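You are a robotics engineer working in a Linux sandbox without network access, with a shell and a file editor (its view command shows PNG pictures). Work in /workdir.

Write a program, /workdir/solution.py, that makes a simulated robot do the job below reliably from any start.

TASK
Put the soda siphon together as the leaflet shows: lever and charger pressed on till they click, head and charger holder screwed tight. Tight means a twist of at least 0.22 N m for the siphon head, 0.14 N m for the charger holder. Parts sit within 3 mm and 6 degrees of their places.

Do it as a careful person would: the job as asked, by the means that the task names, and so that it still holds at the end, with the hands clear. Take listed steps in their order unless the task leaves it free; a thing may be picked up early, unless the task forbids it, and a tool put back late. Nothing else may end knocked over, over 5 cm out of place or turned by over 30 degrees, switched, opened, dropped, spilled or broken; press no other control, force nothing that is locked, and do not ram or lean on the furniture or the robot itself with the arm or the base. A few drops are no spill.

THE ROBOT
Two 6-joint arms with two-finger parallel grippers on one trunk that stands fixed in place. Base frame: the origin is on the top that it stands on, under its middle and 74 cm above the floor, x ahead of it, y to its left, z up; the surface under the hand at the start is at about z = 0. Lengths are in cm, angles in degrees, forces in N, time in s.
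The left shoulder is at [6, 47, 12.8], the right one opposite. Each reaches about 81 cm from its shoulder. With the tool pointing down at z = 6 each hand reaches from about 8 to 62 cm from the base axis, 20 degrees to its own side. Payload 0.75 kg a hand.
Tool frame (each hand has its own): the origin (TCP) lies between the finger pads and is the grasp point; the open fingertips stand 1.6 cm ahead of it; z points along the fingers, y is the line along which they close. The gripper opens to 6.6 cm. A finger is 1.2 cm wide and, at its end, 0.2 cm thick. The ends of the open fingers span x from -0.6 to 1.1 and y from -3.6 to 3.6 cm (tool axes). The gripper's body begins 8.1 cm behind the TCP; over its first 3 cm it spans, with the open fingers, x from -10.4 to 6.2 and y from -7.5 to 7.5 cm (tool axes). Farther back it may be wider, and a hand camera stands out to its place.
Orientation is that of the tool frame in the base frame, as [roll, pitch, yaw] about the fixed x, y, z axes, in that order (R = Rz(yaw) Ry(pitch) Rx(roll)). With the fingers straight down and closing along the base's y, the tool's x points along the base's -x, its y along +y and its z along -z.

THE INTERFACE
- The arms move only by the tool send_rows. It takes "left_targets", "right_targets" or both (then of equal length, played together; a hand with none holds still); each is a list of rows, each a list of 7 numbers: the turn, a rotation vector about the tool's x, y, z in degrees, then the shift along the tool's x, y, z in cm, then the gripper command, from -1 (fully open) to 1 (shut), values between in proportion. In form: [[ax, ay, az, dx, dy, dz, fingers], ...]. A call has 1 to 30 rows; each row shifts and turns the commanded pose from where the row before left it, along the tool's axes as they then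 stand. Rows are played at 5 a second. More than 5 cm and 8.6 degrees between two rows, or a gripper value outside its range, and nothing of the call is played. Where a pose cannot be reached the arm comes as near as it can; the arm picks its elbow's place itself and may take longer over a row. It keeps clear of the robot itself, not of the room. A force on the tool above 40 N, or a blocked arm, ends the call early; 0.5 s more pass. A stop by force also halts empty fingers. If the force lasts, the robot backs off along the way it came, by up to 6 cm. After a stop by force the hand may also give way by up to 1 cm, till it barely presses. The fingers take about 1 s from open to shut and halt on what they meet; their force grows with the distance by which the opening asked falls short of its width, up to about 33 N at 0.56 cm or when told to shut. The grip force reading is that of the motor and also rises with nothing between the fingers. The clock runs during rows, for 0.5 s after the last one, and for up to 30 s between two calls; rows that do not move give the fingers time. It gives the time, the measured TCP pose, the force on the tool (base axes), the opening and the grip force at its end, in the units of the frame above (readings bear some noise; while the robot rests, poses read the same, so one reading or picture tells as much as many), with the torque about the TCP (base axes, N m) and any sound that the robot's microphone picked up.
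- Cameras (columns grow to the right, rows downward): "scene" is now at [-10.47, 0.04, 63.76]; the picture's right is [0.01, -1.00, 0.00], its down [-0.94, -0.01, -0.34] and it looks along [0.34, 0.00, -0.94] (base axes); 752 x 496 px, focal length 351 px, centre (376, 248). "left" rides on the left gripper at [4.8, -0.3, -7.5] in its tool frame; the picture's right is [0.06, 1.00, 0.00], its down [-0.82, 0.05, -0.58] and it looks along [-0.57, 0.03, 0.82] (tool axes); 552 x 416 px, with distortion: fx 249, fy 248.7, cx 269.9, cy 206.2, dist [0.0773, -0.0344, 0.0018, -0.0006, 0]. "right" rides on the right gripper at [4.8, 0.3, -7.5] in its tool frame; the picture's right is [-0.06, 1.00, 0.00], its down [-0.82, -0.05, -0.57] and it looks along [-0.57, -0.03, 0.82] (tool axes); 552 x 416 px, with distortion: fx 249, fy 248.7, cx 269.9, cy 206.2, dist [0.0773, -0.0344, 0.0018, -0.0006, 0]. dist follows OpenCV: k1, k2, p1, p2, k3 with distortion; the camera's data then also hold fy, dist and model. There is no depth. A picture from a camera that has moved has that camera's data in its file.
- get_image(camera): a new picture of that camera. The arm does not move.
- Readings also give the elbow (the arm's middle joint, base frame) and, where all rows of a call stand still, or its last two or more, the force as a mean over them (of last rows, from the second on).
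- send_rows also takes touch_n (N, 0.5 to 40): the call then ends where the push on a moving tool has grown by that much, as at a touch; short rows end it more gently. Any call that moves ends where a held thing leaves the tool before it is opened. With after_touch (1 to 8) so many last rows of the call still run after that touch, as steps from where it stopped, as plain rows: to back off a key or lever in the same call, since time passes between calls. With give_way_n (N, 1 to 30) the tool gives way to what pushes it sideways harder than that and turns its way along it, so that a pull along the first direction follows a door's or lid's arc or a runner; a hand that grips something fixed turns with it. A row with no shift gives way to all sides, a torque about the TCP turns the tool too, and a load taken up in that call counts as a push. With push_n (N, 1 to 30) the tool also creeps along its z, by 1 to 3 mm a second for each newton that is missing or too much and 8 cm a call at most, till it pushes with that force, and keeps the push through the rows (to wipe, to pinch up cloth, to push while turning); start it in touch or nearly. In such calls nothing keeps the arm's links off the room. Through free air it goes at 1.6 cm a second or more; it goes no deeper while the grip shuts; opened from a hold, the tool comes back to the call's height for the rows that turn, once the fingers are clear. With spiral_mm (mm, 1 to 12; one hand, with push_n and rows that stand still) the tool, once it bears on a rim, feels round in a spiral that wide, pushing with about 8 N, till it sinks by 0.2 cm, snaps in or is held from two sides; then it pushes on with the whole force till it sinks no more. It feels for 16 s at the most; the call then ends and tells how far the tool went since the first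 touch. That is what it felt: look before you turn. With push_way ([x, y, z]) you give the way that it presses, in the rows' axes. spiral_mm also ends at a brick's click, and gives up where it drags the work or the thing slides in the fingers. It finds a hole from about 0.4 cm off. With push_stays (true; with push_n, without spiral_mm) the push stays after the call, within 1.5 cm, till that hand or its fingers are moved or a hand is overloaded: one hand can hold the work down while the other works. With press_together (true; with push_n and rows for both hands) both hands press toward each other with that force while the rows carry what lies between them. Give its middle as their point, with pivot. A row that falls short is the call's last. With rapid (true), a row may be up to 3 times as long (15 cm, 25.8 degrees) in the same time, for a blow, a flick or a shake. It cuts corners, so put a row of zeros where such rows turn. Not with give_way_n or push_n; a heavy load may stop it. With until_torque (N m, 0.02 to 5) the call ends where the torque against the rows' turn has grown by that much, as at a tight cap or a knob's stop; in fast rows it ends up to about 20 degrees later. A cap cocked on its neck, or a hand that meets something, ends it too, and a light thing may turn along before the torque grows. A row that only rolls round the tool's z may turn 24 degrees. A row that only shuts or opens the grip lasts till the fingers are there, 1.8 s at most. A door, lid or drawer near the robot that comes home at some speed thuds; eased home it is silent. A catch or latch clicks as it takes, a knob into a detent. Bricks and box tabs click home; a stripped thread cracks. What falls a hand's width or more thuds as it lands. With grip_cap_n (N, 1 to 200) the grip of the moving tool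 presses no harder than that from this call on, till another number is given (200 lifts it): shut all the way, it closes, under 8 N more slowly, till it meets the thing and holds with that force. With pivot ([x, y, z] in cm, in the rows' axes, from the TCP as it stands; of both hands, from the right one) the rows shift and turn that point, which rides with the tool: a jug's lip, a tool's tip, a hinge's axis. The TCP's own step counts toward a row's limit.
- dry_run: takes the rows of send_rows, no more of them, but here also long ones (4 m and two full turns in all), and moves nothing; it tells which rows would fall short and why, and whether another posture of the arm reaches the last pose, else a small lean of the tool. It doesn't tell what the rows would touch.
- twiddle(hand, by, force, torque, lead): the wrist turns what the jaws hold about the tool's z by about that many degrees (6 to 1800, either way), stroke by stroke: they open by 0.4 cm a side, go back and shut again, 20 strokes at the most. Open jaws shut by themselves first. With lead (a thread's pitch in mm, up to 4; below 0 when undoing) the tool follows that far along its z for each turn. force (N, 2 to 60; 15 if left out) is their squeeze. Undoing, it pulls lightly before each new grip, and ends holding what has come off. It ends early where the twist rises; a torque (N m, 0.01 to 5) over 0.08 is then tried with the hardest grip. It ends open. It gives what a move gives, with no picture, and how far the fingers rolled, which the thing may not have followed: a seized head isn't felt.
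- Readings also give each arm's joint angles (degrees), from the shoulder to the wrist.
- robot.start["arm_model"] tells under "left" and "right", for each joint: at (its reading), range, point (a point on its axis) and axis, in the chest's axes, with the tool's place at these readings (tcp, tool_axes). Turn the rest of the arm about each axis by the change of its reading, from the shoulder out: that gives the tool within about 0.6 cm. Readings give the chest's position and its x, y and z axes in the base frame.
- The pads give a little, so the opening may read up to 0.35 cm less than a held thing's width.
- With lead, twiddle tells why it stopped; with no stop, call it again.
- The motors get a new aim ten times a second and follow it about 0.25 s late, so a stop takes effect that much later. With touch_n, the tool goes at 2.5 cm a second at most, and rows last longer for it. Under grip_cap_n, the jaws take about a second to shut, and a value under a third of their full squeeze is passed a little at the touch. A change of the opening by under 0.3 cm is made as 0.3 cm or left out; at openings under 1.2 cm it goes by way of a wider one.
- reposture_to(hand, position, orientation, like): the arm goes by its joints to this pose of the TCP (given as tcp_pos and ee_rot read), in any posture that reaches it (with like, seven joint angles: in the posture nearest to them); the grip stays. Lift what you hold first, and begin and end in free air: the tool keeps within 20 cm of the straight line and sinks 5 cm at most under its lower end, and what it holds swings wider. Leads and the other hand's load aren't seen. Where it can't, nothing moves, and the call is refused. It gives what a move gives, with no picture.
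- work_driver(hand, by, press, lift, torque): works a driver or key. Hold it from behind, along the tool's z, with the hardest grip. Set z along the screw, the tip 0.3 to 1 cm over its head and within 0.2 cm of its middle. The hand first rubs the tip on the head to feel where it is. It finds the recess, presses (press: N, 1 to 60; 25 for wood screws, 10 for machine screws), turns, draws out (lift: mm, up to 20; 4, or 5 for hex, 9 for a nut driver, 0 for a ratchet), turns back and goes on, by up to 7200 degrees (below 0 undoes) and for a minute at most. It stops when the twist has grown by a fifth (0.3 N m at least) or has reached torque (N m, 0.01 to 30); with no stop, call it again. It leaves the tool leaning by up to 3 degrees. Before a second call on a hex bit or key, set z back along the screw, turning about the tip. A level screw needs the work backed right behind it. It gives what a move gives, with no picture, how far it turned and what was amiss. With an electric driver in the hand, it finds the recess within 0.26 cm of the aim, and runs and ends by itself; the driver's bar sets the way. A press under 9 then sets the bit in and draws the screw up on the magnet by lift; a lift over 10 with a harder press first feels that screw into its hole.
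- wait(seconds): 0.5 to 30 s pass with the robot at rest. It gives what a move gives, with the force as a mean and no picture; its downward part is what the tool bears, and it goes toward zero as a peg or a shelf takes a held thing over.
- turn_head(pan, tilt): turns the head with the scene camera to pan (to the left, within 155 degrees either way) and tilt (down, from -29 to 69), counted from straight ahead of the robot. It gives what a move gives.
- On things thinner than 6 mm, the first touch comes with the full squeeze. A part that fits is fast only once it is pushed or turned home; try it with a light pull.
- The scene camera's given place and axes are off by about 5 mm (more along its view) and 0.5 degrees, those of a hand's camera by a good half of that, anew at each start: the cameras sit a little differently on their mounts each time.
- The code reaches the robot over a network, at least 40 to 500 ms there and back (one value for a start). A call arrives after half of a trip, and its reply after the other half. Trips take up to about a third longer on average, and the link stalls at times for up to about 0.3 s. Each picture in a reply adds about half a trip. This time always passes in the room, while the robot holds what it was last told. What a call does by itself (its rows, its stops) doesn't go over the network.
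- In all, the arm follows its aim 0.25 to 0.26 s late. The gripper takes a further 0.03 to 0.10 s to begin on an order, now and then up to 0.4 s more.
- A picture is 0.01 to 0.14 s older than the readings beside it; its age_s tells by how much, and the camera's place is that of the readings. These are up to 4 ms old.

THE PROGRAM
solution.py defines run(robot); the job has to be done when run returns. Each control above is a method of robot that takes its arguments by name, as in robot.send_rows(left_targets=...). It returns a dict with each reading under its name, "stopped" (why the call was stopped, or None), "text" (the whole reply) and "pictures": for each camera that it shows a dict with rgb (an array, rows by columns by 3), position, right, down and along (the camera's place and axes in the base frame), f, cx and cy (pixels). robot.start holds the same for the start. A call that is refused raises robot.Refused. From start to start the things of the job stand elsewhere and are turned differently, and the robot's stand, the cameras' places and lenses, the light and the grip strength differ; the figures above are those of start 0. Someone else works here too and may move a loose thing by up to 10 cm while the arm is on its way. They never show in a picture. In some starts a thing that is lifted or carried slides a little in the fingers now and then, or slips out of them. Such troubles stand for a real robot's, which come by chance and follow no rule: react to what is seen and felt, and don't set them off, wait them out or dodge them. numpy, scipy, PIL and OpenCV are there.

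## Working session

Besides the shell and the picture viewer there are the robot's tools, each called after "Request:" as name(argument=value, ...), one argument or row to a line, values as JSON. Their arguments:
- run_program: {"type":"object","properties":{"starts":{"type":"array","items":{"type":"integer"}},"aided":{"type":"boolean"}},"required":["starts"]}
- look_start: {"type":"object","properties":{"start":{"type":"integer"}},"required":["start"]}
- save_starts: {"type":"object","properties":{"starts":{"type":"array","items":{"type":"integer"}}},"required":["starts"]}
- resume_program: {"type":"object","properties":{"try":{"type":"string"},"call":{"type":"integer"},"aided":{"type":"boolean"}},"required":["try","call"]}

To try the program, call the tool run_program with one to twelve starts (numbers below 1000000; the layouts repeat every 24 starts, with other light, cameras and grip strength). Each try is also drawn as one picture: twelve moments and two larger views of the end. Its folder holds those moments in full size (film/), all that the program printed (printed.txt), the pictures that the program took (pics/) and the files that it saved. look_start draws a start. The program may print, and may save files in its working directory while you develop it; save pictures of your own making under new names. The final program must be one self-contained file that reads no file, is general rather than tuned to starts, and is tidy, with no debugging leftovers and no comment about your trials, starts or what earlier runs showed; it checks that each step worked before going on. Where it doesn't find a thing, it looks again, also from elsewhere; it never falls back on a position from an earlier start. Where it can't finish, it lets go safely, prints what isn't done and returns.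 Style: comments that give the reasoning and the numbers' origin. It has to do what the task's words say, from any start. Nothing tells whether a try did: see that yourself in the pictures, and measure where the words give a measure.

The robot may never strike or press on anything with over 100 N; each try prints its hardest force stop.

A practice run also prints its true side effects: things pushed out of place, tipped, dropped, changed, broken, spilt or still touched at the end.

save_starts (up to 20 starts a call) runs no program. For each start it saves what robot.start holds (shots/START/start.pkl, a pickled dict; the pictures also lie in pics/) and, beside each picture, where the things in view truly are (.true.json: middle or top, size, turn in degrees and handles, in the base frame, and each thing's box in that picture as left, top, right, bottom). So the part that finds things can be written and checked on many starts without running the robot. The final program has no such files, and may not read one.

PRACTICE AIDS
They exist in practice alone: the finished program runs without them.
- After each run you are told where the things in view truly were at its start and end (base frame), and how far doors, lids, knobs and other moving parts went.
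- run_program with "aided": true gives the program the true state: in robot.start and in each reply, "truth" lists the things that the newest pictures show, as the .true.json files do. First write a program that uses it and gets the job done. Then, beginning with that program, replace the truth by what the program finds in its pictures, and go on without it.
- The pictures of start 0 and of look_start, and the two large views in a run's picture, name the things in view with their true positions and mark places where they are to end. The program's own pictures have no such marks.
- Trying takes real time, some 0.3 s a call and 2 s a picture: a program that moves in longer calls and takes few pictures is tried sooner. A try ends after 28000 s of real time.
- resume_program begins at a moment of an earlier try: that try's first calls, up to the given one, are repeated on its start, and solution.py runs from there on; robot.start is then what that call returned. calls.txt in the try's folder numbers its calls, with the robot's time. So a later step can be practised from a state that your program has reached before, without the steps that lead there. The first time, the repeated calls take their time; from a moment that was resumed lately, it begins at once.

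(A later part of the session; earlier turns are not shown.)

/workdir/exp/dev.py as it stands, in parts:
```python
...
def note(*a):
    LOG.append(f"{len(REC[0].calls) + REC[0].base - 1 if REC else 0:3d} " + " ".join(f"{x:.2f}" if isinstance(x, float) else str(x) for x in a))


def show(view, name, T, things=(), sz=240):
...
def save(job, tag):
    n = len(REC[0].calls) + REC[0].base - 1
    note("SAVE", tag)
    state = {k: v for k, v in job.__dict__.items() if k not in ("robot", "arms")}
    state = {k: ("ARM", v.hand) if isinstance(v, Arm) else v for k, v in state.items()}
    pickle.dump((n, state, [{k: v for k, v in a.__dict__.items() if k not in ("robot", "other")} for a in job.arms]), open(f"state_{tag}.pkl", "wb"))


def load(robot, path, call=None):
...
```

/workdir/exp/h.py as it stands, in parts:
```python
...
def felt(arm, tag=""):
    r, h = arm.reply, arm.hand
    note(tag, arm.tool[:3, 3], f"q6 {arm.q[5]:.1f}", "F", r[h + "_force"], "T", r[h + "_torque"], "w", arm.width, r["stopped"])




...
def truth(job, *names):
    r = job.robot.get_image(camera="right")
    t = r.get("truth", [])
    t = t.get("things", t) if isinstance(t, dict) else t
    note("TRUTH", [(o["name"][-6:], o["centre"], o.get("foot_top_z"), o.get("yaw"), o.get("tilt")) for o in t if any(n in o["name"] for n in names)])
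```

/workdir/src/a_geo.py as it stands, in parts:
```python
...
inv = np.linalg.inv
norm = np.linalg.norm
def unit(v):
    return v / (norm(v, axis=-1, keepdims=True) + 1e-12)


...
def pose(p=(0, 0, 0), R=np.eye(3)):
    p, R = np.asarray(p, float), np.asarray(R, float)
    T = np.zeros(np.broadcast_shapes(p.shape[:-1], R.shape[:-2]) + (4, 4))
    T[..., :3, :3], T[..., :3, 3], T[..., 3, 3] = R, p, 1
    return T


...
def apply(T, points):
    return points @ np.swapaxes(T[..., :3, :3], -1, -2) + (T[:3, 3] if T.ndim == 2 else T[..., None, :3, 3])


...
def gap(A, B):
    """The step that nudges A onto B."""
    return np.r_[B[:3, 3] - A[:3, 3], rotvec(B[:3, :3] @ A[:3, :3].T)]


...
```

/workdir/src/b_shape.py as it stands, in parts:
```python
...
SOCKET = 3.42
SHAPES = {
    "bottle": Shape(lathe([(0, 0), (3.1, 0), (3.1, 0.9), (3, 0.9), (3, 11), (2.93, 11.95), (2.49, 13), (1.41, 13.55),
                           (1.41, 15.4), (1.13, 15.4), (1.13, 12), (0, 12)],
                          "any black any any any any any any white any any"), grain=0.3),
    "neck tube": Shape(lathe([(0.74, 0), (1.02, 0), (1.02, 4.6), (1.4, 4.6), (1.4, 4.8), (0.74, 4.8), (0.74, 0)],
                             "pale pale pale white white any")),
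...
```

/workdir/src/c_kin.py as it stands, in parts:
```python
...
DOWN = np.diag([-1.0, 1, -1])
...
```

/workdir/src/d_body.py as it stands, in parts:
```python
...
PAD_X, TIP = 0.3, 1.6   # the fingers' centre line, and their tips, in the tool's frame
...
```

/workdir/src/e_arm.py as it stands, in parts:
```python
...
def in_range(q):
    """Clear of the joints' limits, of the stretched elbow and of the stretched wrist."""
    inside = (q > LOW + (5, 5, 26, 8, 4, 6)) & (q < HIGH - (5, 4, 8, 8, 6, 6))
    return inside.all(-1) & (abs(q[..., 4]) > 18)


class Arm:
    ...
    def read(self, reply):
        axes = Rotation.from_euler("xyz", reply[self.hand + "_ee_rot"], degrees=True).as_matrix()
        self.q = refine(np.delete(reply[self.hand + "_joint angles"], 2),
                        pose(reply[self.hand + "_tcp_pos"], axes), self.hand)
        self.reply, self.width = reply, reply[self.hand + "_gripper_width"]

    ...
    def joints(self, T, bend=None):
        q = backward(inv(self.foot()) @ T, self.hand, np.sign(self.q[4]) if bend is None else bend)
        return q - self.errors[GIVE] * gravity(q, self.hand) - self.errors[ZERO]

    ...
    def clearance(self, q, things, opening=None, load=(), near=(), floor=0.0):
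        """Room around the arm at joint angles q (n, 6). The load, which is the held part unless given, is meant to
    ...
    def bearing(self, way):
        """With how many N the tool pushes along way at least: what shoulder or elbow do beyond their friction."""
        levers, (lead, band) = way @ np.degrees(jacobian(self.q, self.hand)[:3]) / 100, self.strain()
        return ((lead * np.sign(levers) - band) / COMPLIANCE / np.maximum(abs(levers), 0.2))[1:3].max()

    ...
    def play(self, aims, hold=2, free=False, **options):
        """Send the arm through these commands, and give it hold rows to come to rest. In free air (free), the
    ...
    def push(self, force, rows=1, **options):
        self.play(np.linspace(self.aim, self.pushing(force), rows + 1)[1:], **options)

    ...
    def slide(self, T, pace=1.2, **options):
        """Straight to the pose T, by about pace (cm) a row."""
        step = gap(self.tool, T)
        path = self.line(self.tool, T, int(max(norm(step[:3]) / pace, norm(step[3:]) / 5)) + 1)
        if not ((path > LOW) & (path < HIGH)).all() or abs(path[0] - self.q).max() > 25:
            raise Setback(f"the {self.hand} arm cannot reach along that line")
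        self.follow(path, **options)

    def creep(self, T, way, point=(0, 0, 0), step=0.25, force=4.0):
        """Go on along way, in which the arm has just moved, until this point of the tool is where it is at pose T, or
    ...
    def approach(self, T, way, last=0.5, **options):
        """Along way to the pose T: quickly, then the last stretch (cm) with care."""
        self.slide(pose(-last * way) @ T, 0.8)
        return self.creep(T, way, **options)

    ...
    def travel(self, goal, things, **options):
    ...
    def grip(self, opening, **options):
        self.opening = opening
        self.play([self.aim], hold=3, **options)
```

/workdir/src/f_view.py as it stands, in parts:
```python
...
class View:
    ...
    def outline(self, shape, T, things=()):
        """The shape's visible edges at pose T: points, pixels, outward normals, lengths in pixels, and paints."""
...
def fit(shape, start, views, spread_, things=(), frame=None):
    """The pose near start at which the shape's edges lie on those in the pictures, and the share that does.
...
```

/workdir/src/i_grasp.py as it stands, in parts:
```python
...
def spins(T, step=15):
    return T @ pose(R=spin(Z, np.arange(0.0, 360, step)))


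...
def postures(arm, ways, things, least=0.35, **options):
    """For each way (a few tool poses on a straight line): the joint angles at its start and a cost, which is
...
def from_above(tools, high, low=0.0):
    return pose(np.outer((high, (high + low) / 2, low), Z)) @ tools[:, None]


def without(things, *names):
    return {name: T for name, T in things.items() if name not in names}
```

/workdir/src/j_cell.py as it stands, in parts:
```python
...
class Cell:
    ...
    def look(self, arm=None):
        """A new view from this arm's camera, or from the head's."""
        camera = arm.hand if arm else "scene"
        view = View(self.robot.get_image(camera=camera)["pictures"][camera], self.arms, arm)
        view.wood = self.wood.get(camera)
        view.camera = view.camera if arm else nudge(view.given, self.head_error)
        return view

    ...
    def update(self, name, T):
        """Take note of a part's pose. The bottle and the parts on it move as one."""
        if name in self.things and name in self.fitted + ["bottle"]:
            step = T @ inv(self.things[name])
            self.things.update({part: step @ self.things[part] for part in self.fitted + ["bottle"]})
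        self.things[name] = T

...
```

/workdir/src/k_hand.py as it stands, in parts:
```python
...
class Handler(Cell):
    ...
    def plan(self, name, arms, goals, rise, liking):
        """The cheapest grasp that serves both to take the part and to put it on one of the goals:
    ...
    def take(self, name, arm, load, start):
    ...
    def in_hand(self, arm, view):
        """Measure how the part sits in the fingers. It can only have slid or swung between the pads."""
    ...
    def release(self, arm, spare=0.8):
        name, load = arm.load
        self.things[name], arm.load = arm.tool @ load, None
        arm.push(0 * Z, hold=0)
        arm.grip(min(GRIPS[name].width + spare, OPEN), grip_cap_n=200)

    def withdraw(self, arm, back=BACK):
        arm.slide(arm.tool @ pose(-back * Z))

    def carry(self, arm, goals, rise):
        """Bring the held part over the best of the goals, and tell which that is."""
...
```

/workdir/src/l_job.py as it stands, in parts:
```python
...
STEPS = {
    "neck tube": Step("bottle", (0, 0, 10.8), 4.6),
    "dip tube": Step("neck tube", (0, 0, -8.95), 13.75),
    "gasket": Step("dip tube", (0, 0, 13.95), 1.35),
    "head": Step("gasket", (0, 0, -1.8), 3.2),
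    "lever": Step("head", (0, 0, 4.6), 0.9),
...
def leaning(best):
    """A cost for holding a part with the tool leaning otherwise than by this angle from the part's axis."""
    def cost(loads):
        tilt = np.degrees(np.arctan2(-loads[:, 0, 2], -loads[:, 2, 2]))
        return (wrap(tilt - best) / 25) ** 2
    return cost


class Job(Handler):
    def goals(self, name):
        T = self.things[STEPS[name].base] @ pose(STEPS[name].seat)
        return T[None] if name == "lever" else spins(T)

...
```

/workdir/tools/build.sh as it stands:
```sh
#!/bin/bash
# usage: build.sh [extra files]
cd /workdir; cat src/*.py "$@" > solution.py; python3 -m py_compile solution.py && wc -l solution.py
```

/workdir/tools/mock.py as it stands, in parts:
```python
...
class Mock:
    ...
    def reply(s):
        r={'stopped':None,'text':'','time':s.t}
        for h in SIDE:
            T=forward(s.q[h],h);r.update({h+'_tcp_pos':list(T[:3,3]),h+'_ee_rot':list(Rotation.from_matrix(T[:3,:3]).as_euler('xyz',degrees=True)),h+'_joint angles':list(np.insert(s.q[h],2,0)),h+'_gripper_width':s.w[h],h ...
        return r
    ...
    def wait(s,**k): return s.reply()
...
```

```bash
cd /workdir && cat > exp/m7.py <<'E'
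import copy


def imagined(view, tool):
    other = copy.copy(view)
    other.tool, other.camera = tool, tool @ inv(view.tool) @ view.camera
    other.held = [(shape, tool @ inv(view.tool) @ T) for shape, T in view.held]
    return other


def line_up2(self, arm, name):
    step, views = STEPS[name], []
    base = "head"
    goal = self.carry(arm, self.goals(name), step.entry + 2.5)
    home = inv(self.things[base]) @ goal
    view = self.look(arm)
    self.in_hand(arm, view)
    view.held = [(SHAPES[name], view.tool @ arm.load[1])]
    top = arm.tool
    side = unit(top[:3, 1] * (1, 1, 0))
    ahead = np.cross(side, Z)
    shifts = np.mgrid[-7.5:7.6:2.5, -5:5.1:2.5, -5:2.6:2.5].reshape(3, -1).T
    tools = pose(shifts @ np.array([ahead, side, Z])) @ top
    flat = pose(shifts * (1, 1, 0) @ np.array([ahead, side, Z])) @ top
    q = arm.joints(np.stack([flat, (flat + tools) / 2, tools], 1))
    ok = in_range(q).all(1)
    ok[ok] = arm.clearance(q[ok].reshape(-1, 6), self.things).reshape(-1, 3).min(1) > 1
    others = list(without(self.things, base).items())
    merit = np.array([imagined(view, T).outline(SHAPES[base], self.things[base], others)[3].sum() if k else 0 for T, k in zip(tools, ok)]) / (1 + norm(shifts, axis=1) / 8)
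    picks = [np.where(s * shifts[:, 1] > 0, merit, -1).argmax() for s in (1, -1)]
    for k in picks:
        note("vantage", shifts[k], merit[k])
        arm.slide(flat[k]); arm.slide(tools[k])
        views.append(self.look(arm))
        self.in_hand(arm, views[-1])
        views[-1].held = [(SHAPES[name], views[-1].tool @ arm.load[1])]
        T, share = fit(SHAPES[base], self.things[base], views, (0.25, 0.25, 0.1, 0.01, 0.01, 4), others)
        note("target", base, share, gap(self.things[base], T))
        show(views[-1], base, T, others)
        self.update(base, T)
        arm.slide(flat[k])
    goal = self.things[base] @ home
    arm.slide(pose((step.entry + 1.0) * Z) @ goal @ inv(arm.load[1]))
    return goal


def main(robot):
    job = load(robot, "/workdir/runs/022_start5/state_on.pkl", 418)
    left, arm = job.arms
    arm.load, arm.opening = None, 0
    job.things["lever"] = job.things["head"] @ pose(4.63 * Z)
    job.fitted.append("lever")
    arm.slide(pose(3 * Z) @ arm.tool, free=True)
    name = "charger"
    cost, arm, ld, start = job.plan(name, [arm], job.goals(name), STEPS[name].entry + 2.5, lambda L: 4 * leaning(-75)(L))
    note("plan", name, cost, start, ld[:3, 2])
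    job.take(name, arm, ld, start)
    goal = line_up2(job, arm, name)
    save(job, "over")
    tool = goal @ inv(arm.load[1])
    left_ = arm.creep(pose(-0.6 * Z) @ tool, -Z, arm.load[1][:3, 3])
    note("left", left_, (arm.tool @ arm.load[1])[:3, 3], job.things["head"][:3, 3])
    job.in_hand(arm, job.look(arm))
    truth(job, "charger", "head", "lever")
    save(job, "on")
E
tools/build.sh exp/dev.py exp/h.py exp/m7.py
```

```text
1637 solution.py
```

Request:
resume_program(
  try="025_start5",
  call=418,
  aided=true,
)

```text
start 5: the program ran to its end; ended at 859 s after 35 calls; force stops 0; side effects: siphon bottle is still touched; siphon charger is still touched; picture: runs/026_start5/film.png
truly, at the start (base frame, cm): soda siphon bottle middle [16.9, 3.2, 7.7], turned -120.0 degrees; neck tube middle [3.2, 24.8, 2.4], turned 27.0 degrees; dip tube middle [14.2, 25.0, 8.2], turned -98.0 degrees; gasket middle [3.6, 19.0, 0.4], turned -81.0 degrees; siphon head middle [12.6, -17.3, 2.8], turned -172.0 degrees; siphon lever middle [4.9, -31.0, 0.9], turned 4.0 degrees; soda charger middle [8.3, -7.4, 0.9], turned 52.0 degrees; charger holder middle [-2.5, -22.6, 1.4], turned 94.0 degrees; leaflet middle [38.1, -4.0, 13.3], turned -87.0 degrees; drying block middle [14.2, 25.0, 1.5], turned -98.0 degrees; leaflet middle [60.1, 1.0, 13.3], turned 90.0 degrees
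truly, at the end (base frame, cm): soda siphon bottle middle [20.7, -6.1, 7.7], turned 165.0 degrees; siphon head middle [20.2, -8.3, 17.0], turned -46.0 degrees; siphon lever middle [22.4, -4.5, 19.7], turned -46.0 degrees; soda charger middle [23.1, -8.6, 21.8], turned -61.0 degrees; charger holder middle [-2.5, -22.6, 1.4], turned 94.0 degrees; leaflet middle [38.1, -4.0, 13.3], turned -87.0 degrees; drying block middle [14.2, 25.0, 1.5], turned -98.0 degrees
```

```bash
cd /workdir && cat runs/026_start5/log.txt | head -60
```

```text
419 plan charger 4.74 [103.5    1.79 127.57 -43.3   36.33  77.26] [ 0.87 -0.   -0.5 ]
421 confirm charger 0.86 [ 0.02 -0.    0.1   0.   -0.    0.03]
423 confirm charger 0.85 [-0.03 -0.03  0.05 -0.    0.    0.06]
425    creep [ 0.1   0.17 -0.45] 0.00 [ 0.12 -0.26  0.4 ] 0.56
426    creep [-0.04  0.07 -0.3 ] 0.00 [ 0.   -0.26  0.45] 0.60
427    creep [-0.09 -0.04  0.08] 0.00 [ 0.01 -0.14  0.62] 0.43
428 grip charger 1.67 32.60
430 in hand charger 0.71 [0.09 0.05 0.05 0.18 0.15 0.51]
433 in hand charger 0.48 [-0.05 -0.    0.04 -0.16 -0.05 -0.16]
433 vantage [ 2.5  2.5 -5. ] 254.56
436 in hand charger 0.53 [-0.01 -0.02  0.06  0.22  0.88  0.41]
436 target head 0.66 [-0.14  0.15 -0.14  0.   -0.    0.77]
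437 vantage [ 5.  -2.5 -5. ] 254.48
440 in hand charger 0.61 [-0.08  0.02  0.03 -0.3  -1.01 -0.41]
440 target head 0.72 [ 0.09 -0.06  0.1   0.   -0.   -0.15]
442 SAVE over
443    creep [-0.11 -0.06 -2.45] 0.05 [-0.27 -0.16  0.23] -0.32
444    creep [-0.22 -0.14 -2.43] 0.21 [-0.49  0.05  0.41] -0.45
445    creep [-0.07 -0.02 -2.04] 0.00 [-0.27 -0.15  0.35] -0.41
446    creep [-0.02 -0.02 -1.75] 0.00 [-0.3  -0.18  0.54] 0.02
447    creep [ 0.02  0.01 -1.65] 0.07 [-0.4  -0.08  0.41] -0.41
448    creep [ 0.   0.  -1.6] 0.19 [-0.55  0.1   0.4 ] 0.17
449    creep [ 0.   -0.03 -1.46] 0.22 [-0.74 -0.1   0.68] 2.03
450    creep [ 0.   -0.03 -1.39] 0.33 [-0.91 -0.05  0.71] 3.32
451    creep [-0.02 -0.05 -1.35] 0.45 [-1.26  0.03  0.73] 5.43
451 left 1.35 [23.44 -8.48 18.55] [21.07 -6.04 14.2 ]
452 in hand charger 0.37 [ 0.11  0.    0.07 -0.08  0.66 -0.16]
453 TRUTH [('n head', [20.2, -8.3, 17.0], [14.2, 19.8], -46.0, 0), (' lever', [22.4, -4.5, 19.7], [18.9, 20.6], -46.0, 0), ('harger', [23.1, -8.6, 21.8], [18.6, 25.1], -61.0, 1), ('holder', [-2.5, -22.6, 1.4], [0.0, 2.7], 94.0, 90)]
453 SAVE on
```

View /workdir/runs/026_start5/shown0.png

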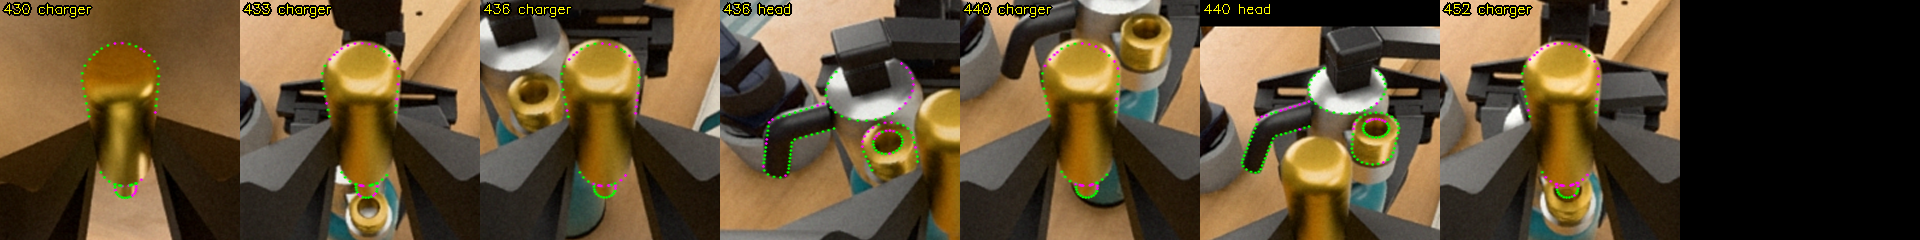

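```bash
cd /workdir && python3 - <<'E'
s=open('exp/m7.py').read()
open('exp/h.py','a').write("\n\n"+s[:s.index('def main')])
E
cat > exp/m8.py <<'E'


def main(robot):
    job = load(robot, "/workdir/runs/026_start5/state_on.pkl")
    left, arm = job.arms
    for f in np.arange(2, 30, 2.0):
        arm.push(-f * Z)
        felt(arm, f"push {f} {arm.bearing(-Z):.1f} {(arm.tool @ arm.load[1])[:3, 3]}")
        heard = arm.reply.get("heard")
        if f % 4 == 0 or heard:
            truth(job, "soda charger")
        if heard or norm(arm.reply["right_force"]) > 35:
            break
    job.in_hand(arm, job.look(arm))
    arm.push(-2 * Z, rows=6)
    felt(arm, "eased")
    job.release(arm, 1.2)
    felt(arm, "released")
    truth(job, "soda charger")
    job.withdraw(arm, 4)
    robot.wait(seconds=2)
    truth(job, "soda charger", "head")
    show(job.look(arm), "charger", job.things["charger"])
    save(job, "in")
E
tools/build.sh exp/dev.py exp/h.py exp/m8.py
```

```text
1644 solution.py
```

Request:
resume_program(
  try="026_start5",
  call=453,
  aided=true,
)

```text
start 5: the program ran to its end; ended at 893 s after 30 calls; force stops 0; side effects: siphon bottle is still touched; picture: runs/027_start5/film.png
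truly, at the start (base frame, cm): soda siphon bottle middle [16.9, 3.2, 7.7], turned -120.0 degrees; neck tube middle [3.2, 24.8, 2.4], turned 27.0 degrees; dip tube middle [14.2, 25.0, 8.2], turned -98.0 degrees; gasket middle [3.6, 19.0, 0.4], turned -81.0 degrees; siphon head middle [12.6, -17.3, 2.8], turned -172.0 degrees; siphon lever middle [4.9, -31.0, 0.9], turned 4.0 degrees; soda charger middle [8.3, -7.4, 0.9], turned 52.0 degrees; charger holder middle [-2.5, -22.6, 1.4], turned 94.0 degrees; leaflet middle [38.1, -4.0, 13.3], turned -87.0 degrees; drying block middle [14.2, 25.0, 1.5], turned -98.0 degrees; leaflet middle [60.1, 1.0, 13.3], turned 90.0 degrees
truly, at the end (base frame, cm): soda siphon bottle middle [20.7, -6.1, 7.7], turned 165.0 degrees; siphon head middle [20.3, -8.3, 17.0], turned -45.0 degrees; siphon lever middle [22.3, -4.5, 19.7], turned -45.0 degrees; soda charger middle [23.4, -8.4, 21.4], turned -65.0 degrees; charger holder middle [-2.5, -22.6, 1.4], turned 94.0 degrees; leaflet middle [38.1, -4.0, 13.3], turned -87.0 degrees; drying block middle [14.2, 25.0, 1.5], turned -98.0 degrees
```

```bash
cd /workdir && cat runs/027_start5/log.txt | head -60
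```

```text
454 push 2.0 2.5 [23.38 -8.36 18.61] [23.92 -9.61 22.37] q6 75.1 F [0.0, -1.6, 5.7] T [-0.05, -0.28, -0.22] w 1.67 None
455 push 4.0 3.3 [23.38 -8.36 18.52] [23.95 -9.63 22.27] q6 75.2 F [1.4, -3.0, 6.8] T [0.12, 0.25, 0.22] w 1.67 None
456 TRUTH [('harger', [23.1, -8.6, 21.7], [18.5, 25.0], -61.0, 1)]
457 push 6.0 5.1 [23.39 -8.36 18.5 ] [23.99 -9.64 22.24] q6 75.3 F [4.5, -0.2, 10.7] T [-0.04, 0.21, 0.37] w 1.67 None
458 push 8.0 8.6 [23.36 -8.35 18.4 ] [23.99 -9.64 22.13] q6 75.5 F [5.6, -0.2, 13.6] T [-0.06, 0.22, 0.43] w 1.67 None
459 TRUTH [('harger', [23.2, -8.6, 21.6], [18.3, 24.9], -62.0, 2)]
460 push 10.0 8.2 [23.36 -8.37 18.38] [24.03 -9.68 22.1 ] q6 75.4 F [-0.8, -2.0, 13.4] T [0.14, 0.08, 0.13] w 1.67 None
461 push 12.0 9.8 [23.37 -8.35 18.4 ] [24.08 -9.68 22.1 ] q6 75.6 F [2.8, -0.8, 16.6] T [-0.02, 0.14, 0.25] w 1.67 None
462 TRUTH [('harger', [23.3, -8.6, 21.6], [18.3, 24.9], -63.0, 3)]
463 push 14.0 12.5 [23.41 -8.34 18.36] [24.16 -9.71 22.04] q6 75.4 F [4.0, -1.5, 18.9] T [-0.03, 0.26, 0.44] w 1.67 None
464 push 16.0 13.6 [23.38 -8.28 18.31] [24.17 -9.67 21.98] q6 75.6 F [3.4, -2.6, 20.6] T [-0.04, 0.3, 0.47] w 1.67 None
465 TRUTH [('harger', [23.4, -8.6, 21.5], [18.2, 24.8], -65.0, 5)]
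466 push 18.0 16.1 [23.38 -8.24 18.3 ] [24.21 -9.65 21.95] q6 75.7 F [1.2, -4.7, 21.7] T [0.01, 0.19, 0.37] w 1.67 None
467 push 20.0 17.3 [23.36 -8.14 18.28] [24.24 -9.58 21.9 ] q6 75.7 F [2.3, -2.4, 23.0] T [0.0, 0.21, 0.36] w 1.67 None
468 TRUTH [('harger', [23.4, -8.5, 21.5], [18.1, 24.8], -65.0, 6)]
469 push 22.0 18.9 [23.33 -8.08 18.27] [24.25 -9.54 21.88] q6 75.9 F [0.9, -3.7, 24.8] T [0.07, 0.12, 0.31] w 1.67 None
470 push 24.0 19.9 [23.33 -8.02 18.25] [24.28 -9.5  21.84] q6 75.8 F [-0.3, -2.3, 25.2] T [-0.01, -0.02, 0.12] w 1.67 None
471 TRUTH [('harger', [23.5, -8.4, 21.4], [18.1, 24.8], -65.0, 6)]
472 push 26.0 21.0 [23.3  -7.97 18.24] [24.3  -9.5  21.79] q6 75.5 F [1.3, -1.1, 28.7] T [0.07, 0.08, 0.27] w 1.67 None
473 push 28.0 22.3 [23.27 -7.89 18.21] [24.3  -9.47 21.73] q6 75.0 F [1.1, -3.0, 29.8] T [0.18, 0.17, 0.48] w 1.67 None
474 TRUTH [('harger', [23.5, -8.4, 21.4], [18.1, 24.8], -65.0, 7)]
475 in hand charger 0.52 [ 0.2  -0.01  0.14 -0.05 -0.14  0.08]
476 eased [24.3  -9.45 21.71] q6 74.9 F [-2.8, -0.8, 5.2] T [-0.1, -0.36, -0.31] w 1.67 None
478 released [24.3  -9.46 21.69] q6 74.8 F [3.6, 3.3, -0.6] T [-0.05, 0.03, 0.18] w 2.96 None
479 TRUTH [('harger', [23.5, -8.4, 21.4], [18.1, 24.8], -65.0, 6)]
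482 TRUTH [('n head', [20.3, -8.3, 17.0], [14.3, 19.8], -45.0, 0), ('harger', [23.4, -8.4, 21.4], [18.1, 24.8], -65.0, 6)]
483 SAVE in
```

```bash
cd /workdir && ls runs | tail -3 && cat > exp/m8.py <<'E'


def main(robot):
    job = load(robot, "/workdir/runs/027_start5/state_in.pkl")
    left, arm = job.arms
    head = job.things["head"]
    name = "charger"
    T = head @ pose((SOCKET, 0, 3.9))
    job.things[name] = T
    job.fitted.append(name)
    tools = spins(T, 10) @ pose((0, 0, 4.0), DOWN) @ pose(-TIP * Z - PAD_X * X)
    starts, costs = postures(arm, from_above(tools, 4.5), without(job.things, name), opening=3.4, load=None)
    k = costs.argmin()
    note("top", costs.round(1), starts[k])
    arm.opening = 3.4
    arm.travel(starts[k], job.things)
    ld = inv(tools[k]) @ T
    views = []
    for aside in (2.5, -2.5, 0):
        arm.slide(pose(4.0 * Z) @ tools[k] @ pose(aside * Y))
        views.append(job.look(arm))
    H, share = fit(SHAPES["head"], head, views, (0.25, 0.25, 0.1, 0.01, 0.01, 4), list(without(job.things, "head").items()))
    note("head", share, gap(head, H))
    job.update("head", H)
    T = job.things[name]
    C, share = fit(SHAPES[name], T, views, (0.03, 0.03, 0.3, 5, 5, 0.01), list(without(job.things, name).items()))
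    note("charger", share, gap(T, C), C[:3, 3], C[:3, 2])
    for v in views:
        show(v, name, C)
        show(v, "head", H, [(name, C)])
    arm.approach(T @ inv(ld), -Z, 0.8)
    save(job, "around")
    arm.grip(0, grip_cap_n=200)
    truth(job, "soda charger")
    for f in np.arange(2, 32, 2.0):
        arm.push(-f * Z)
        felt(arm, f"push {f} {arm.bearing(-Z):.1f}")
        heard = arm.reply.get("heard")
        if f % 4 == 0 or heard:
            truth(job, "soda charger")
        if heard or norm(arm.reply["right_force"]) > 35:
            break
    arm.push(-2 * Z, rows=6)
    felt(arm, "eased")
    arm.push(0 * Z)
    arm.grip(3.4)
    truth(job, "soda charger")
    job.withdraw(arm, 4)
    truth(job, "soda charger", "head")
    save(job, "pressed")
E
tools/build.sh exp/dev.py exp/h.py exp/m8.py
```

```text
025_start5
026_start5
027_start5
1670 solution.py
```

Request:
resume_program(
  try="027_start5",
  call=483,
  aided=true,
)

```text
start 5: the program ran to its end; ended at 943 s after 33 calls; force stops 0; side effects: siphon bottle is still touched; picture: runs/028_start5/film.png
truly, at the start (base frame, cm): soda siphon bottle middle [16.9, 3.2, 7.7], turned -120.0 degrees; neck tube middle [3.2, 24.8, 2.4], turned 27.0 degrees; dip tube middle [14.2, 25.0, 8.2], turned -98.0 degrees; gasket middle [3.6, 19.0, 0.4], turned -81.0 degrees; siphon head middle [12.6, -17.3, 2.8], turned -172.0 degrees; siphon lever middle [4.9, -31.0, 0.9], turned 4.0 degrees; soda charger middle [8.3, -7.4, 0.9], turned 52.0 degrees; charger holder middle [-2.5, -22.6, 1.4], turned 94.0 degrees; leaflet middle [38.1, -4.0, 13.3], turned -87.0 degrees; drying block middle [14.2, 25.0, 1.5], turned -98.0 degrees; leaflet middle [60.1, 1.0, 13.3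], turned 90.0 degrees
truly, at the end (base frame, cm): soda siphon bottle middle [20.7, -6.1, 7.7], turned 164.0 degrees; siphon head middle [20.2, -8.4, 17.0], turned -45.0 degrees; siphon lever middle [22.3, -4.5, 19.7], turned -45.0 degrees; soda charger middle [23.1, -8.6, 21.1], turned -64.0 degrees; charger holder middle [-2.5, -22.6, 1.4], turned 94.0 degrees; leaflet middle [38.1, -4.0, 13.3], turned -87.0 degrees; drying block middle [14.2, 25.0, 1.5], turned -98.0 degrees
```

```bash
cd /workdir && d=$(ls runs | tail -1); echo $d; cat runs/$d/log.txt | head -60
```

```text
028_start5
483 top [0.4 0.4 0.5 0.5 0.6 0.6 0.6 0.6 0.6 0.6 0.6 0.6 0.6 0.6 0.6 0.5 0.5 0.4 0.4 0.4 0.5 0.5 0.6 0.6 0.8 1.  1.2 1.4 2.1 inf inf 1.6 1.2 0.9 0.7 0.4] [ 68.74  15.33  59.9   -4.48 103.9  -68.15]
491 head 0.73 [-0.04 -0.07 -0.04  0.   -0.    1.31]
491 charger 0.50 [ 0.   -0.02  0.24 -0.99  5.08 -0.  ] [23.44 -8.56 18.3 ] [0.09 0.02 1.  ]
493    creep [-0.13  0.12 -0.74] 0.00 [-0.18 -0.02  0.15] -1.46
494    creep [-0.09  0.09 -0.46] 0.00 [-0.13 -0.03  0.14] -1.16
495    creep [-0.02  0.   -0.3 ] 0.00 [-0.29  0.    0.14] -1.08
496    creep [-0.02 -0.01 -0.06] 0.00 [-0.31  0.01  0.15] -1.32
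496 SAVE around
498 TRUTH [('harger', [23.2, -8.5, 21.5], [18.2, 24.7], -65.0, 2)]
499 push 2.0 4.3 [23.19 -8.29 23.68] q6 -69.1 F [-5.2, -11.7, 0.4] T [0.34, 0.03, 0.02] w 1.63 None
500 push 4.0 5.5 [23.17 -8.31 23.67] q6 -69.1 F [-5.0, -9.6, 1.5] T [0.28, -0.16, -0.01] w 1.63 None
501 TRUTH [('harger', [23.2, -8.6, 21.4], [18.2, 24.7], -64.0, 2)]
502 push 6.0 9.3 [23.18 -8.32 23.66] q6 -69.1 F [0.7, 7.5, 19.0] T [-0.41, 0.19, -0.03] w 1.63 None
503 push 8.0 10.8 [23.18 -8.32 23.66] q6 -69.1 F [1.4, 3.7, 17.3] T [0.01, 0.03, -0.06] w 1.63 None
504 TRUTH [('harger', [23.2, -8.6, 21.4], [18.2, 24.7], -64.0, 2)]
505 push 10.0 14.5 [23.18 -8.33 23.53] q6 -69.1 F [3.0, 9.4, 22.0] T [-0.38, 0.2, -0.04] w 1.63 None
506 push 12.0 13.4 [23.2  -8.35 23.52] q6 -69.2 F [0.2, 5.0, 20.9] T [-0.19, 0.1, -0.03] w 1.63 None
507 TRUTH [('harger', [23.2, -8.6, 21.3], [18.0, 24.6], -64.0, 2)]
508 push 14.0 14.5 [23.18 -8.37 23.48] q6 -69.2 F [0.7, 3.3, 19.8] T [0.01, 0.01, 0.0] w 1.63 None
509 TEXT ['heard: snap'] ['heard', 'truth']
509 push 16.0 19.2 [23.17 -8.36 23.3 ] q6 -69.2 F [3.2, 9.0, 28.1] T [-0.33, 0.22, -0.05] w 1.63 None
510 TRUTH [('harger', [23.2, -8.6, 21.1], [17.8, 24.4], -64.0, 2)]
511 eased [23.16 -8.37 23.3 ] q6 -69.1 F [3.3, 7.5, 12.8] T [-0.22, 0.18, -0.02] w 1.63 None
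514 TRUTH [('harger', [23.2, -8.6, 21.1], [17.8, 24.4], -64.0, 2)]
516 TRUTH [('n head', [20.2, -8.4, 17.0], [14.2, 19.8], -45.0, 0), ('harger', [23.1, -8.6, 21.1], [17.8, 24.4], -64.0, 2)]
516 SAVE pressed
```

```bash
cd /workdir && sed -i 's/    base = "head"\n//' exp/h.py && python3 - <<'E'
s=open('/workdir/exp/h.py').read()
s=s.replace('base = "head"','base = step.base')
s=s.replace("(0.25, 0.25, 0.1, 0.01, 0.01, 4), others)","(0.25, 0.25, 0.1, 0.01, 0.01, 4) if base == 'head' else (0.25, 0.25, 0.1, 1.5, 1.5, 0.01), others)")
s=s.replace("        self.update(base, T)\n","        self.things[base] = T\n")
open('/workdir/exp/h.py','w').write(s)
E
cat > exp/m8.py <<'E'


def main(robot):
    job = load(robot, "/workdir/runs/028_start5/state_pressed.pkl")
    left, arm = job.arms
    job.things["charger"] = job.things["head"] @ pose((SOCKET, 0, 3.6))
    name = "holder"
    cost, arm, ld, start = job.plan(name, [arm], job.goals(name), STEPS[name].entry + 2.5, lambda L: 4 * leaning(-75)(L))
    note("plan", name, cost, start, ld[:3, 2])
    job.take(name, arm, ld, start)
    goal = line_up2(job, arm, name)
    save(job, "over")
    tool = goal @ inv(arm.load[1])
    left_ = arm.creep(pose(-0.3 * Z) @ tool, -Z, arm.load[1][:3, 3], step=0.4)
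    note("left", left_, (arm.tool @ arm.load[1])[:3, 3], job.things["head"][:3, 3])
    job.in_hand(arm, job.look(arm))
    truth(job, "charger", "head")
    save(job, "on")
    job.release(arm, 1.2)
    job.withdraw(arm, 4)
    truth(job, "charger", "head")
    save(job, "loose")
E
tools/build.sh exp/dev.py exp/h.py exp/m8.py
```

```text
1642 solution.py
```

Request:
resume_program(
  try="028_start5",
  call=516,
  aided=true,
)

```text
start 5: the program ran to its end; ended at 1020 s after 50 calls; force stops 0; side effects: siphon bottle is still touched; picture: runs/029_start5/film.png
truly, at the start (base frame, cm): soda siphon bottle middle [16.9, 3.2, 7.7], turned -120.0 degrees; neck tube middle [3.2, 24.8, 2.4], turned 27.0 degrees; dip tube middle [14.2, 25.0, 8.2], turned -98.0 degrees; gasket middle [3.6, 19.0, 0.4], turned -81.0 degrees; siphon head middle [12.6, -17.3, 2.8], turned -172.0 degrees; siphon lever middle [4.9, -31.0, 0.9], turned 4.0 degrees; soda charger middle [8.3, -7.4, 0.9], turned 52.0 degrees; charger holder middle [-2.5, -22.6, 1.4], turned 94.0 degrees; leaflet middle [38.1, -4.0, 13.3], turned -87.0 degrees; drying block middle [14.2, 25.0, 1.5], turned -98.0 degrees; leaflet middle [60.1, 1.0, 13.3], turned 90.0 degrees
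truly, at the end (base frame, cm): soda siphon bottle middle [20.6, -6.1, 7.7], turned 164.0 degrees; siphon head middle [20.2, -8.4, 17.0], turned -45.0 degrees; siphon lever middle [22.2, -4.6, 19.7], turned -45.0 degrees; charger holder middle [23.0, -8.6, 22.0], turned 179.0 degrees; leaflet middle [38.1, -4.0, 13.3], turned -87.0 degrees; drying block middle [14.2, 25.0, 1.5], turned -98.0 degrees; leaflet middle [60.1, 1.0, 13.3], turned 90.0 degrees
```

```bash
cd /workdir && d=$(ls runs | tail -1); echo $d; cat runs/$d/log.txt | head -60; cp runs/$d/shown0.png view/a.png
```

```text
029_start5
516 plan holder 3.32 [114.04 -16.68 139.59  -7.41  49.4   19.08] [ 0.99 -0.   -0.13]
518 confirm holder 0.83 [ 0.   -0.04  0.11  0.   -0.   -0.04]
520 confirm holder 0.84 [-0.01 -0.02 -0.02  0.   -0.   -0.09]
522    creep [ 0.04  0.04 -0.36] 0.00 [ 0.13 -0.11  0.38] 0.15
523    creep [-0.02 -0.04 -0.1 ] 0.00 [ 0.03 -0.14  0.5 ] -0.04
524    creep [-0.04 -0.03 -0.02] 0.00 [ 0.03 -0.15  0.53] 0.24
525 grip holder 2.58 33.00
527 in hand holder 0.68 [ 0.03  0.06 -0.04  0.06 -0.61  0.19]
530 in hand holder 0.55 [-0.06 -0.02  0.08  0.02  0.33  0.11]
530 vantage [0.  2.5 0. ] 60.25
533 in hand holder 0.56 [-0.02  0.    0.02  0.02  0.14 -0.02]
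533 target charger 0.46 [ 0.08 -0.06  0.01  0.83  0.3   0.  ]
534 vantage [ 0.  -2.5  0. ] 52.89
537 in hand holder 0.46 [-0.01 -0.01  0.03  0.    0.4   0.08]
537 target charger 0.33 [-0.47 -0.02 -0.1  -0.46  1.78 -0.  ]
539 SAVE over
540    creep [-0.03  0.1  -7.6 ] 0.00 [-0.21  0.13  0.14] -0.99
541    creep [ 0.05  0.06 -7.57] 0.29 [-0.67  0.08  0.05] -1.22
542    creep [ 0.05  0.   -7.4 ] 0.44 [-1.19  0.04 -0.01] -1.05
543    creep [ 0.02  0.04 -7.21] 0.57 [-1.43  0.05  0.01] -0.72
544    creep [-0.03  0.14 -6.86] 0.54 [-1.56  0.03  0.  ] -0.72
545    creep [-0.04  0.11 -6.78] 0.78 [-2.07  0.08  0.15] 1.10
546    creep [-0.09 -0.02 -6.66] 0.98 [-2.12  0.45  0.08] 3.53
547    creep [-0.11  0.02 -6.5 ] 1.15 [-2.26  0.54  0.2 ] 3.18
548    creep [-0.03  0.03 -5.73] 0.69 [-1.92  0.25  0.41] 0.62
549    creep [ 0.02 -0.01 -5.31] 0.60 [-1.82  0.24  0.46] 0.99
550    creep [ 0.07  0.04 -4.89] 0.49 [-1.99  0.32  0.59] 0.41
551    creep [ 0.06  0.04 -4.43] 0.35 [-1.98  0.27  0.35] 0.19
552    creep [-0.02  0.07 -4.02] 0.27 [-1.97  0.29  0.39] -0.29
553    creep [-0.01 -0.01 -3.56] 0.12 [-1.91  0.32  0.51] 0.17
554    creep [-0.02  0.03 -3.23] 0.11 [-1.95  0.42  0.6 ] 0.43
555    creep [-0.04  0.05 -2.86] 0.07 [-2.04  0.53  0.6 ] 0.59
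556    creep [-0.02  0.08 -2.45] 0.00 [-2.05  0.59  0.66] 1.38
557    creep [-0.01  0.03 -2.04] 0.00 [-1.99  0.6   0.73] -0.06
558    creep [-0.01  0.05 -1.65] 0.00 [-1.88  0.66  0.8 ] -0.08
559    creep [-0.02  0.02 -1.42] 0.10 [-1.88  0.75  0.83] 1.34
560    creep [-0.06  0.01 -1.4 ] 0.39 [-1.88  0.97  0.76] 4.15
560 left 1.40 [23.1  -8.63 18.76] [21.04 -6.1  14.16]
561 in hand holder 0.53 [ 0.1   0.01  0.33  0.    3.27 -0.06]
562 TRUTH [('n head', [20.1, -8.4, 17.0], [14.2, 19.8], -45.0, 0), ('harger', [22.9, -8.6, 21.1], [17.8, 24.4], -64.0, 2), ('holder', [22.8, -8.6, 22.3], [18.7, 26.0], 179.0, 3)]
562 SAVE on
566 TRUTH [('n head', [20.2, -8.4, 17.0], [14.3, 19.8], -45.0, 0), ('harger', [23.0, -8.6, 21.1], [17.8, 24.4], -64.0, 1), ('holder', [23.0, -8.6, 22.0], [18.5, 25.5], 179.0, 0)]
566 SAVE loose
```

View /workdir/view/a.png

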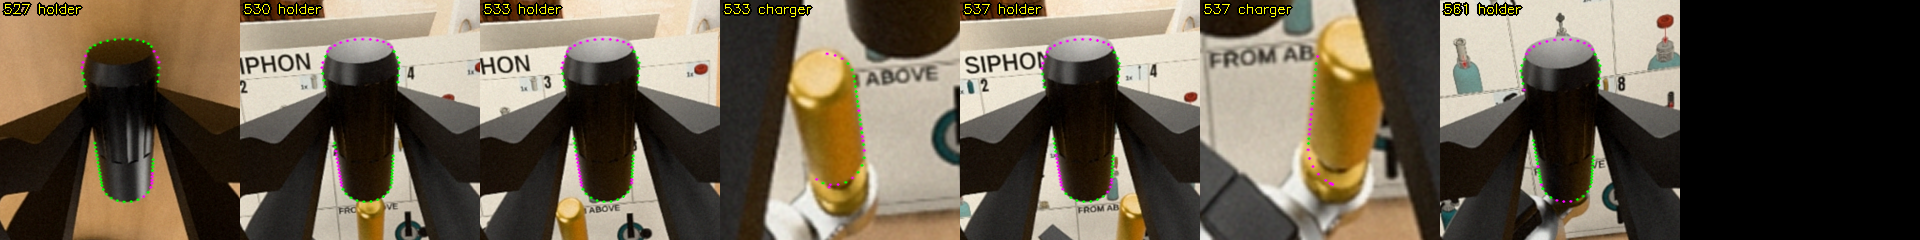

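```bash
cd /workdir && cat > exp/m8.py <<'E'


def main(robot):
    job = load(robot, "/workdir/runs/029_start5/state_loose.pkl")
    left, arm = job.arms
    head = job.things["head"]
    name = "holder"
    job.things.pop("charger")
    job.fitted.remove("charger")
    T = job.things[name] = head @ pose((SOCKET, 0, 4.27))
    job.fitted.append(name)
    tools = spins(T, 10) @ pose((0, 0, 4.3), DOWN) @ pose(-TIP * Z)
    starts, costs = postures(arm, from_above(tools, 4.5), without(job.things, name), opening=4.2, load=None)
    k = (abs(starts[:, 5] + 150) + 999 * (costs > 99)).argmin()
    note("top", costs.round(1), starts[k])
    arm.opening = 4.2
    arm.travel(starts[k], job.things)
    ld = inv(tools[k]) @ T
    views = []
    for aside in (2.5, -2.5, 0):
        arm.slide(pose(4.0 * Z) @ tools[k] @ pose(aside * Y))
        views.append(job.look(arm))
    H, share = fit(SHAPES["head"], head, views, (0.25, 0.25, 0.1, 0.01, 0.01, 4), list(without(job.things, "head").items()))
    note("head", share, gap(head, H))
    C, share = fit(SHAPES[name], T, views, (0.25, 0.25, 0.3, 1.5, 1.5, 0.01), list(without(job.things, name).items()))
    note("holder", share, gap(T, C), C[:3, 3], C[:3, 2])
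    for v in views:
        show(v, name, C)
        show(v, "head", H, [(name, C)])
    T = pose(apply(C, 5.5 * Z) - 5.5 * Z, T[:3, :3])
    arm.approach(T @ inv(ld), -Z, 0.8)
    save(job, "around")
    done = False
    for stroke in range(6):
        arm.grip(0, grip_cap_n=200)
        felt(arm, "gripped")
        level = arm.aim
        arm.push(-3 * Z, hold=0)
        while arm.aim[5] < 149:
            arm.play(arm.aim + np.outer(np.arange(1, 9) / 8, [0, 0, 0, 0, 0, 30]), until_torque=0.15)
            felt(arm, "turned")
            if arm.reply["stopped"] or abs(arm.reply["right_torque"][2]) > 0.25:
                done = True
                break
        truth(job, "holder")
        if done:
            break
        arm.push(0 * Z, hold=0)
        arm.grip(4.2)
        arm.play(arm.aim - np.outer(np.arange(1, 41) / 40, [0, 0, 0, 0, 0, 300]))
    save(job, "snug")
    for k in range(24):
        arm.play([arm.aim + [0, 0, 0, 0, 0, 1]])
        note(f"aim {arm.aim[5]:.1f} q6 {arm.q[5]:.2f}", arm.reply["right_torque"][2], "left", left.reply["left_torque"][2])
        if abs(arm.reply["right_torque"][2]) > 0.42:
            break
    truth(job, "holder", "head", "bottle")
E
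tools/build.sh exp/dev.py exp/h.py exp/m8.py
```

```text
1677 solution.py
```

Request:
resume_program(
  try="029_start5",
  call=566,
  aided=true,
)

```text
start 5: the program ran to its end; ended at 1211 s after 83 calls; force stops 0; side effects: siphon bottle is still touched; siphon holder is still touched; picture: runs/030_start5/film.png
truly, at the start (base frame, cm): soda siphon bottle middle [16.9, 3.2, 7.7], turned -120.0 degrees; neck tube middle [3.2, 24.8, 2.4], turned 27.0 degrees; dip tube middle [14.2, 25.0, 8.2], turned -98.0 degrees; gasket middle [3.6, 19.0, 0.4], turned -81.0 degrees; siphon head middle [12.6, -17.3, 2.8], turned -172.0 degrees; siphon lever middle [4.9, -31.0, 0.9], turned 4.0 degrees; soda charger middle [8.3, -7.4, 0.9], turned 52.0 degrees; charger holder middle [-2.5, -22.6, 1.4], turned 94.0 degrees; leaflet middle [38.1, -4.0, 13.3], turned -87.0 degrees; drying block middle [14.2, 25.0, 1.5], turned -98.0 degrees; leaflet middle [60.1, 1.0, 13.3], turned 90.0 degrees
truly, at the end (base frame, cm): soda siphon bottle middle [20.7, -6.0, 7.8], turned 162.0 degrees; siphon head middle [19.9, -7.9, 17.1], turned -58.0 degrees; siphon lever middle [22.8, -4.6, 19.7], turned -58.0 degrees; charger holder middle [22.8, -8.7, 21.6], turned 152.0 degrees; leaflet middle [38.1, -4.0, 13.3], turned -87.0 degrees; drying block middle [14.2, 25.0, 1.5], turned -98.0 degrees
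```

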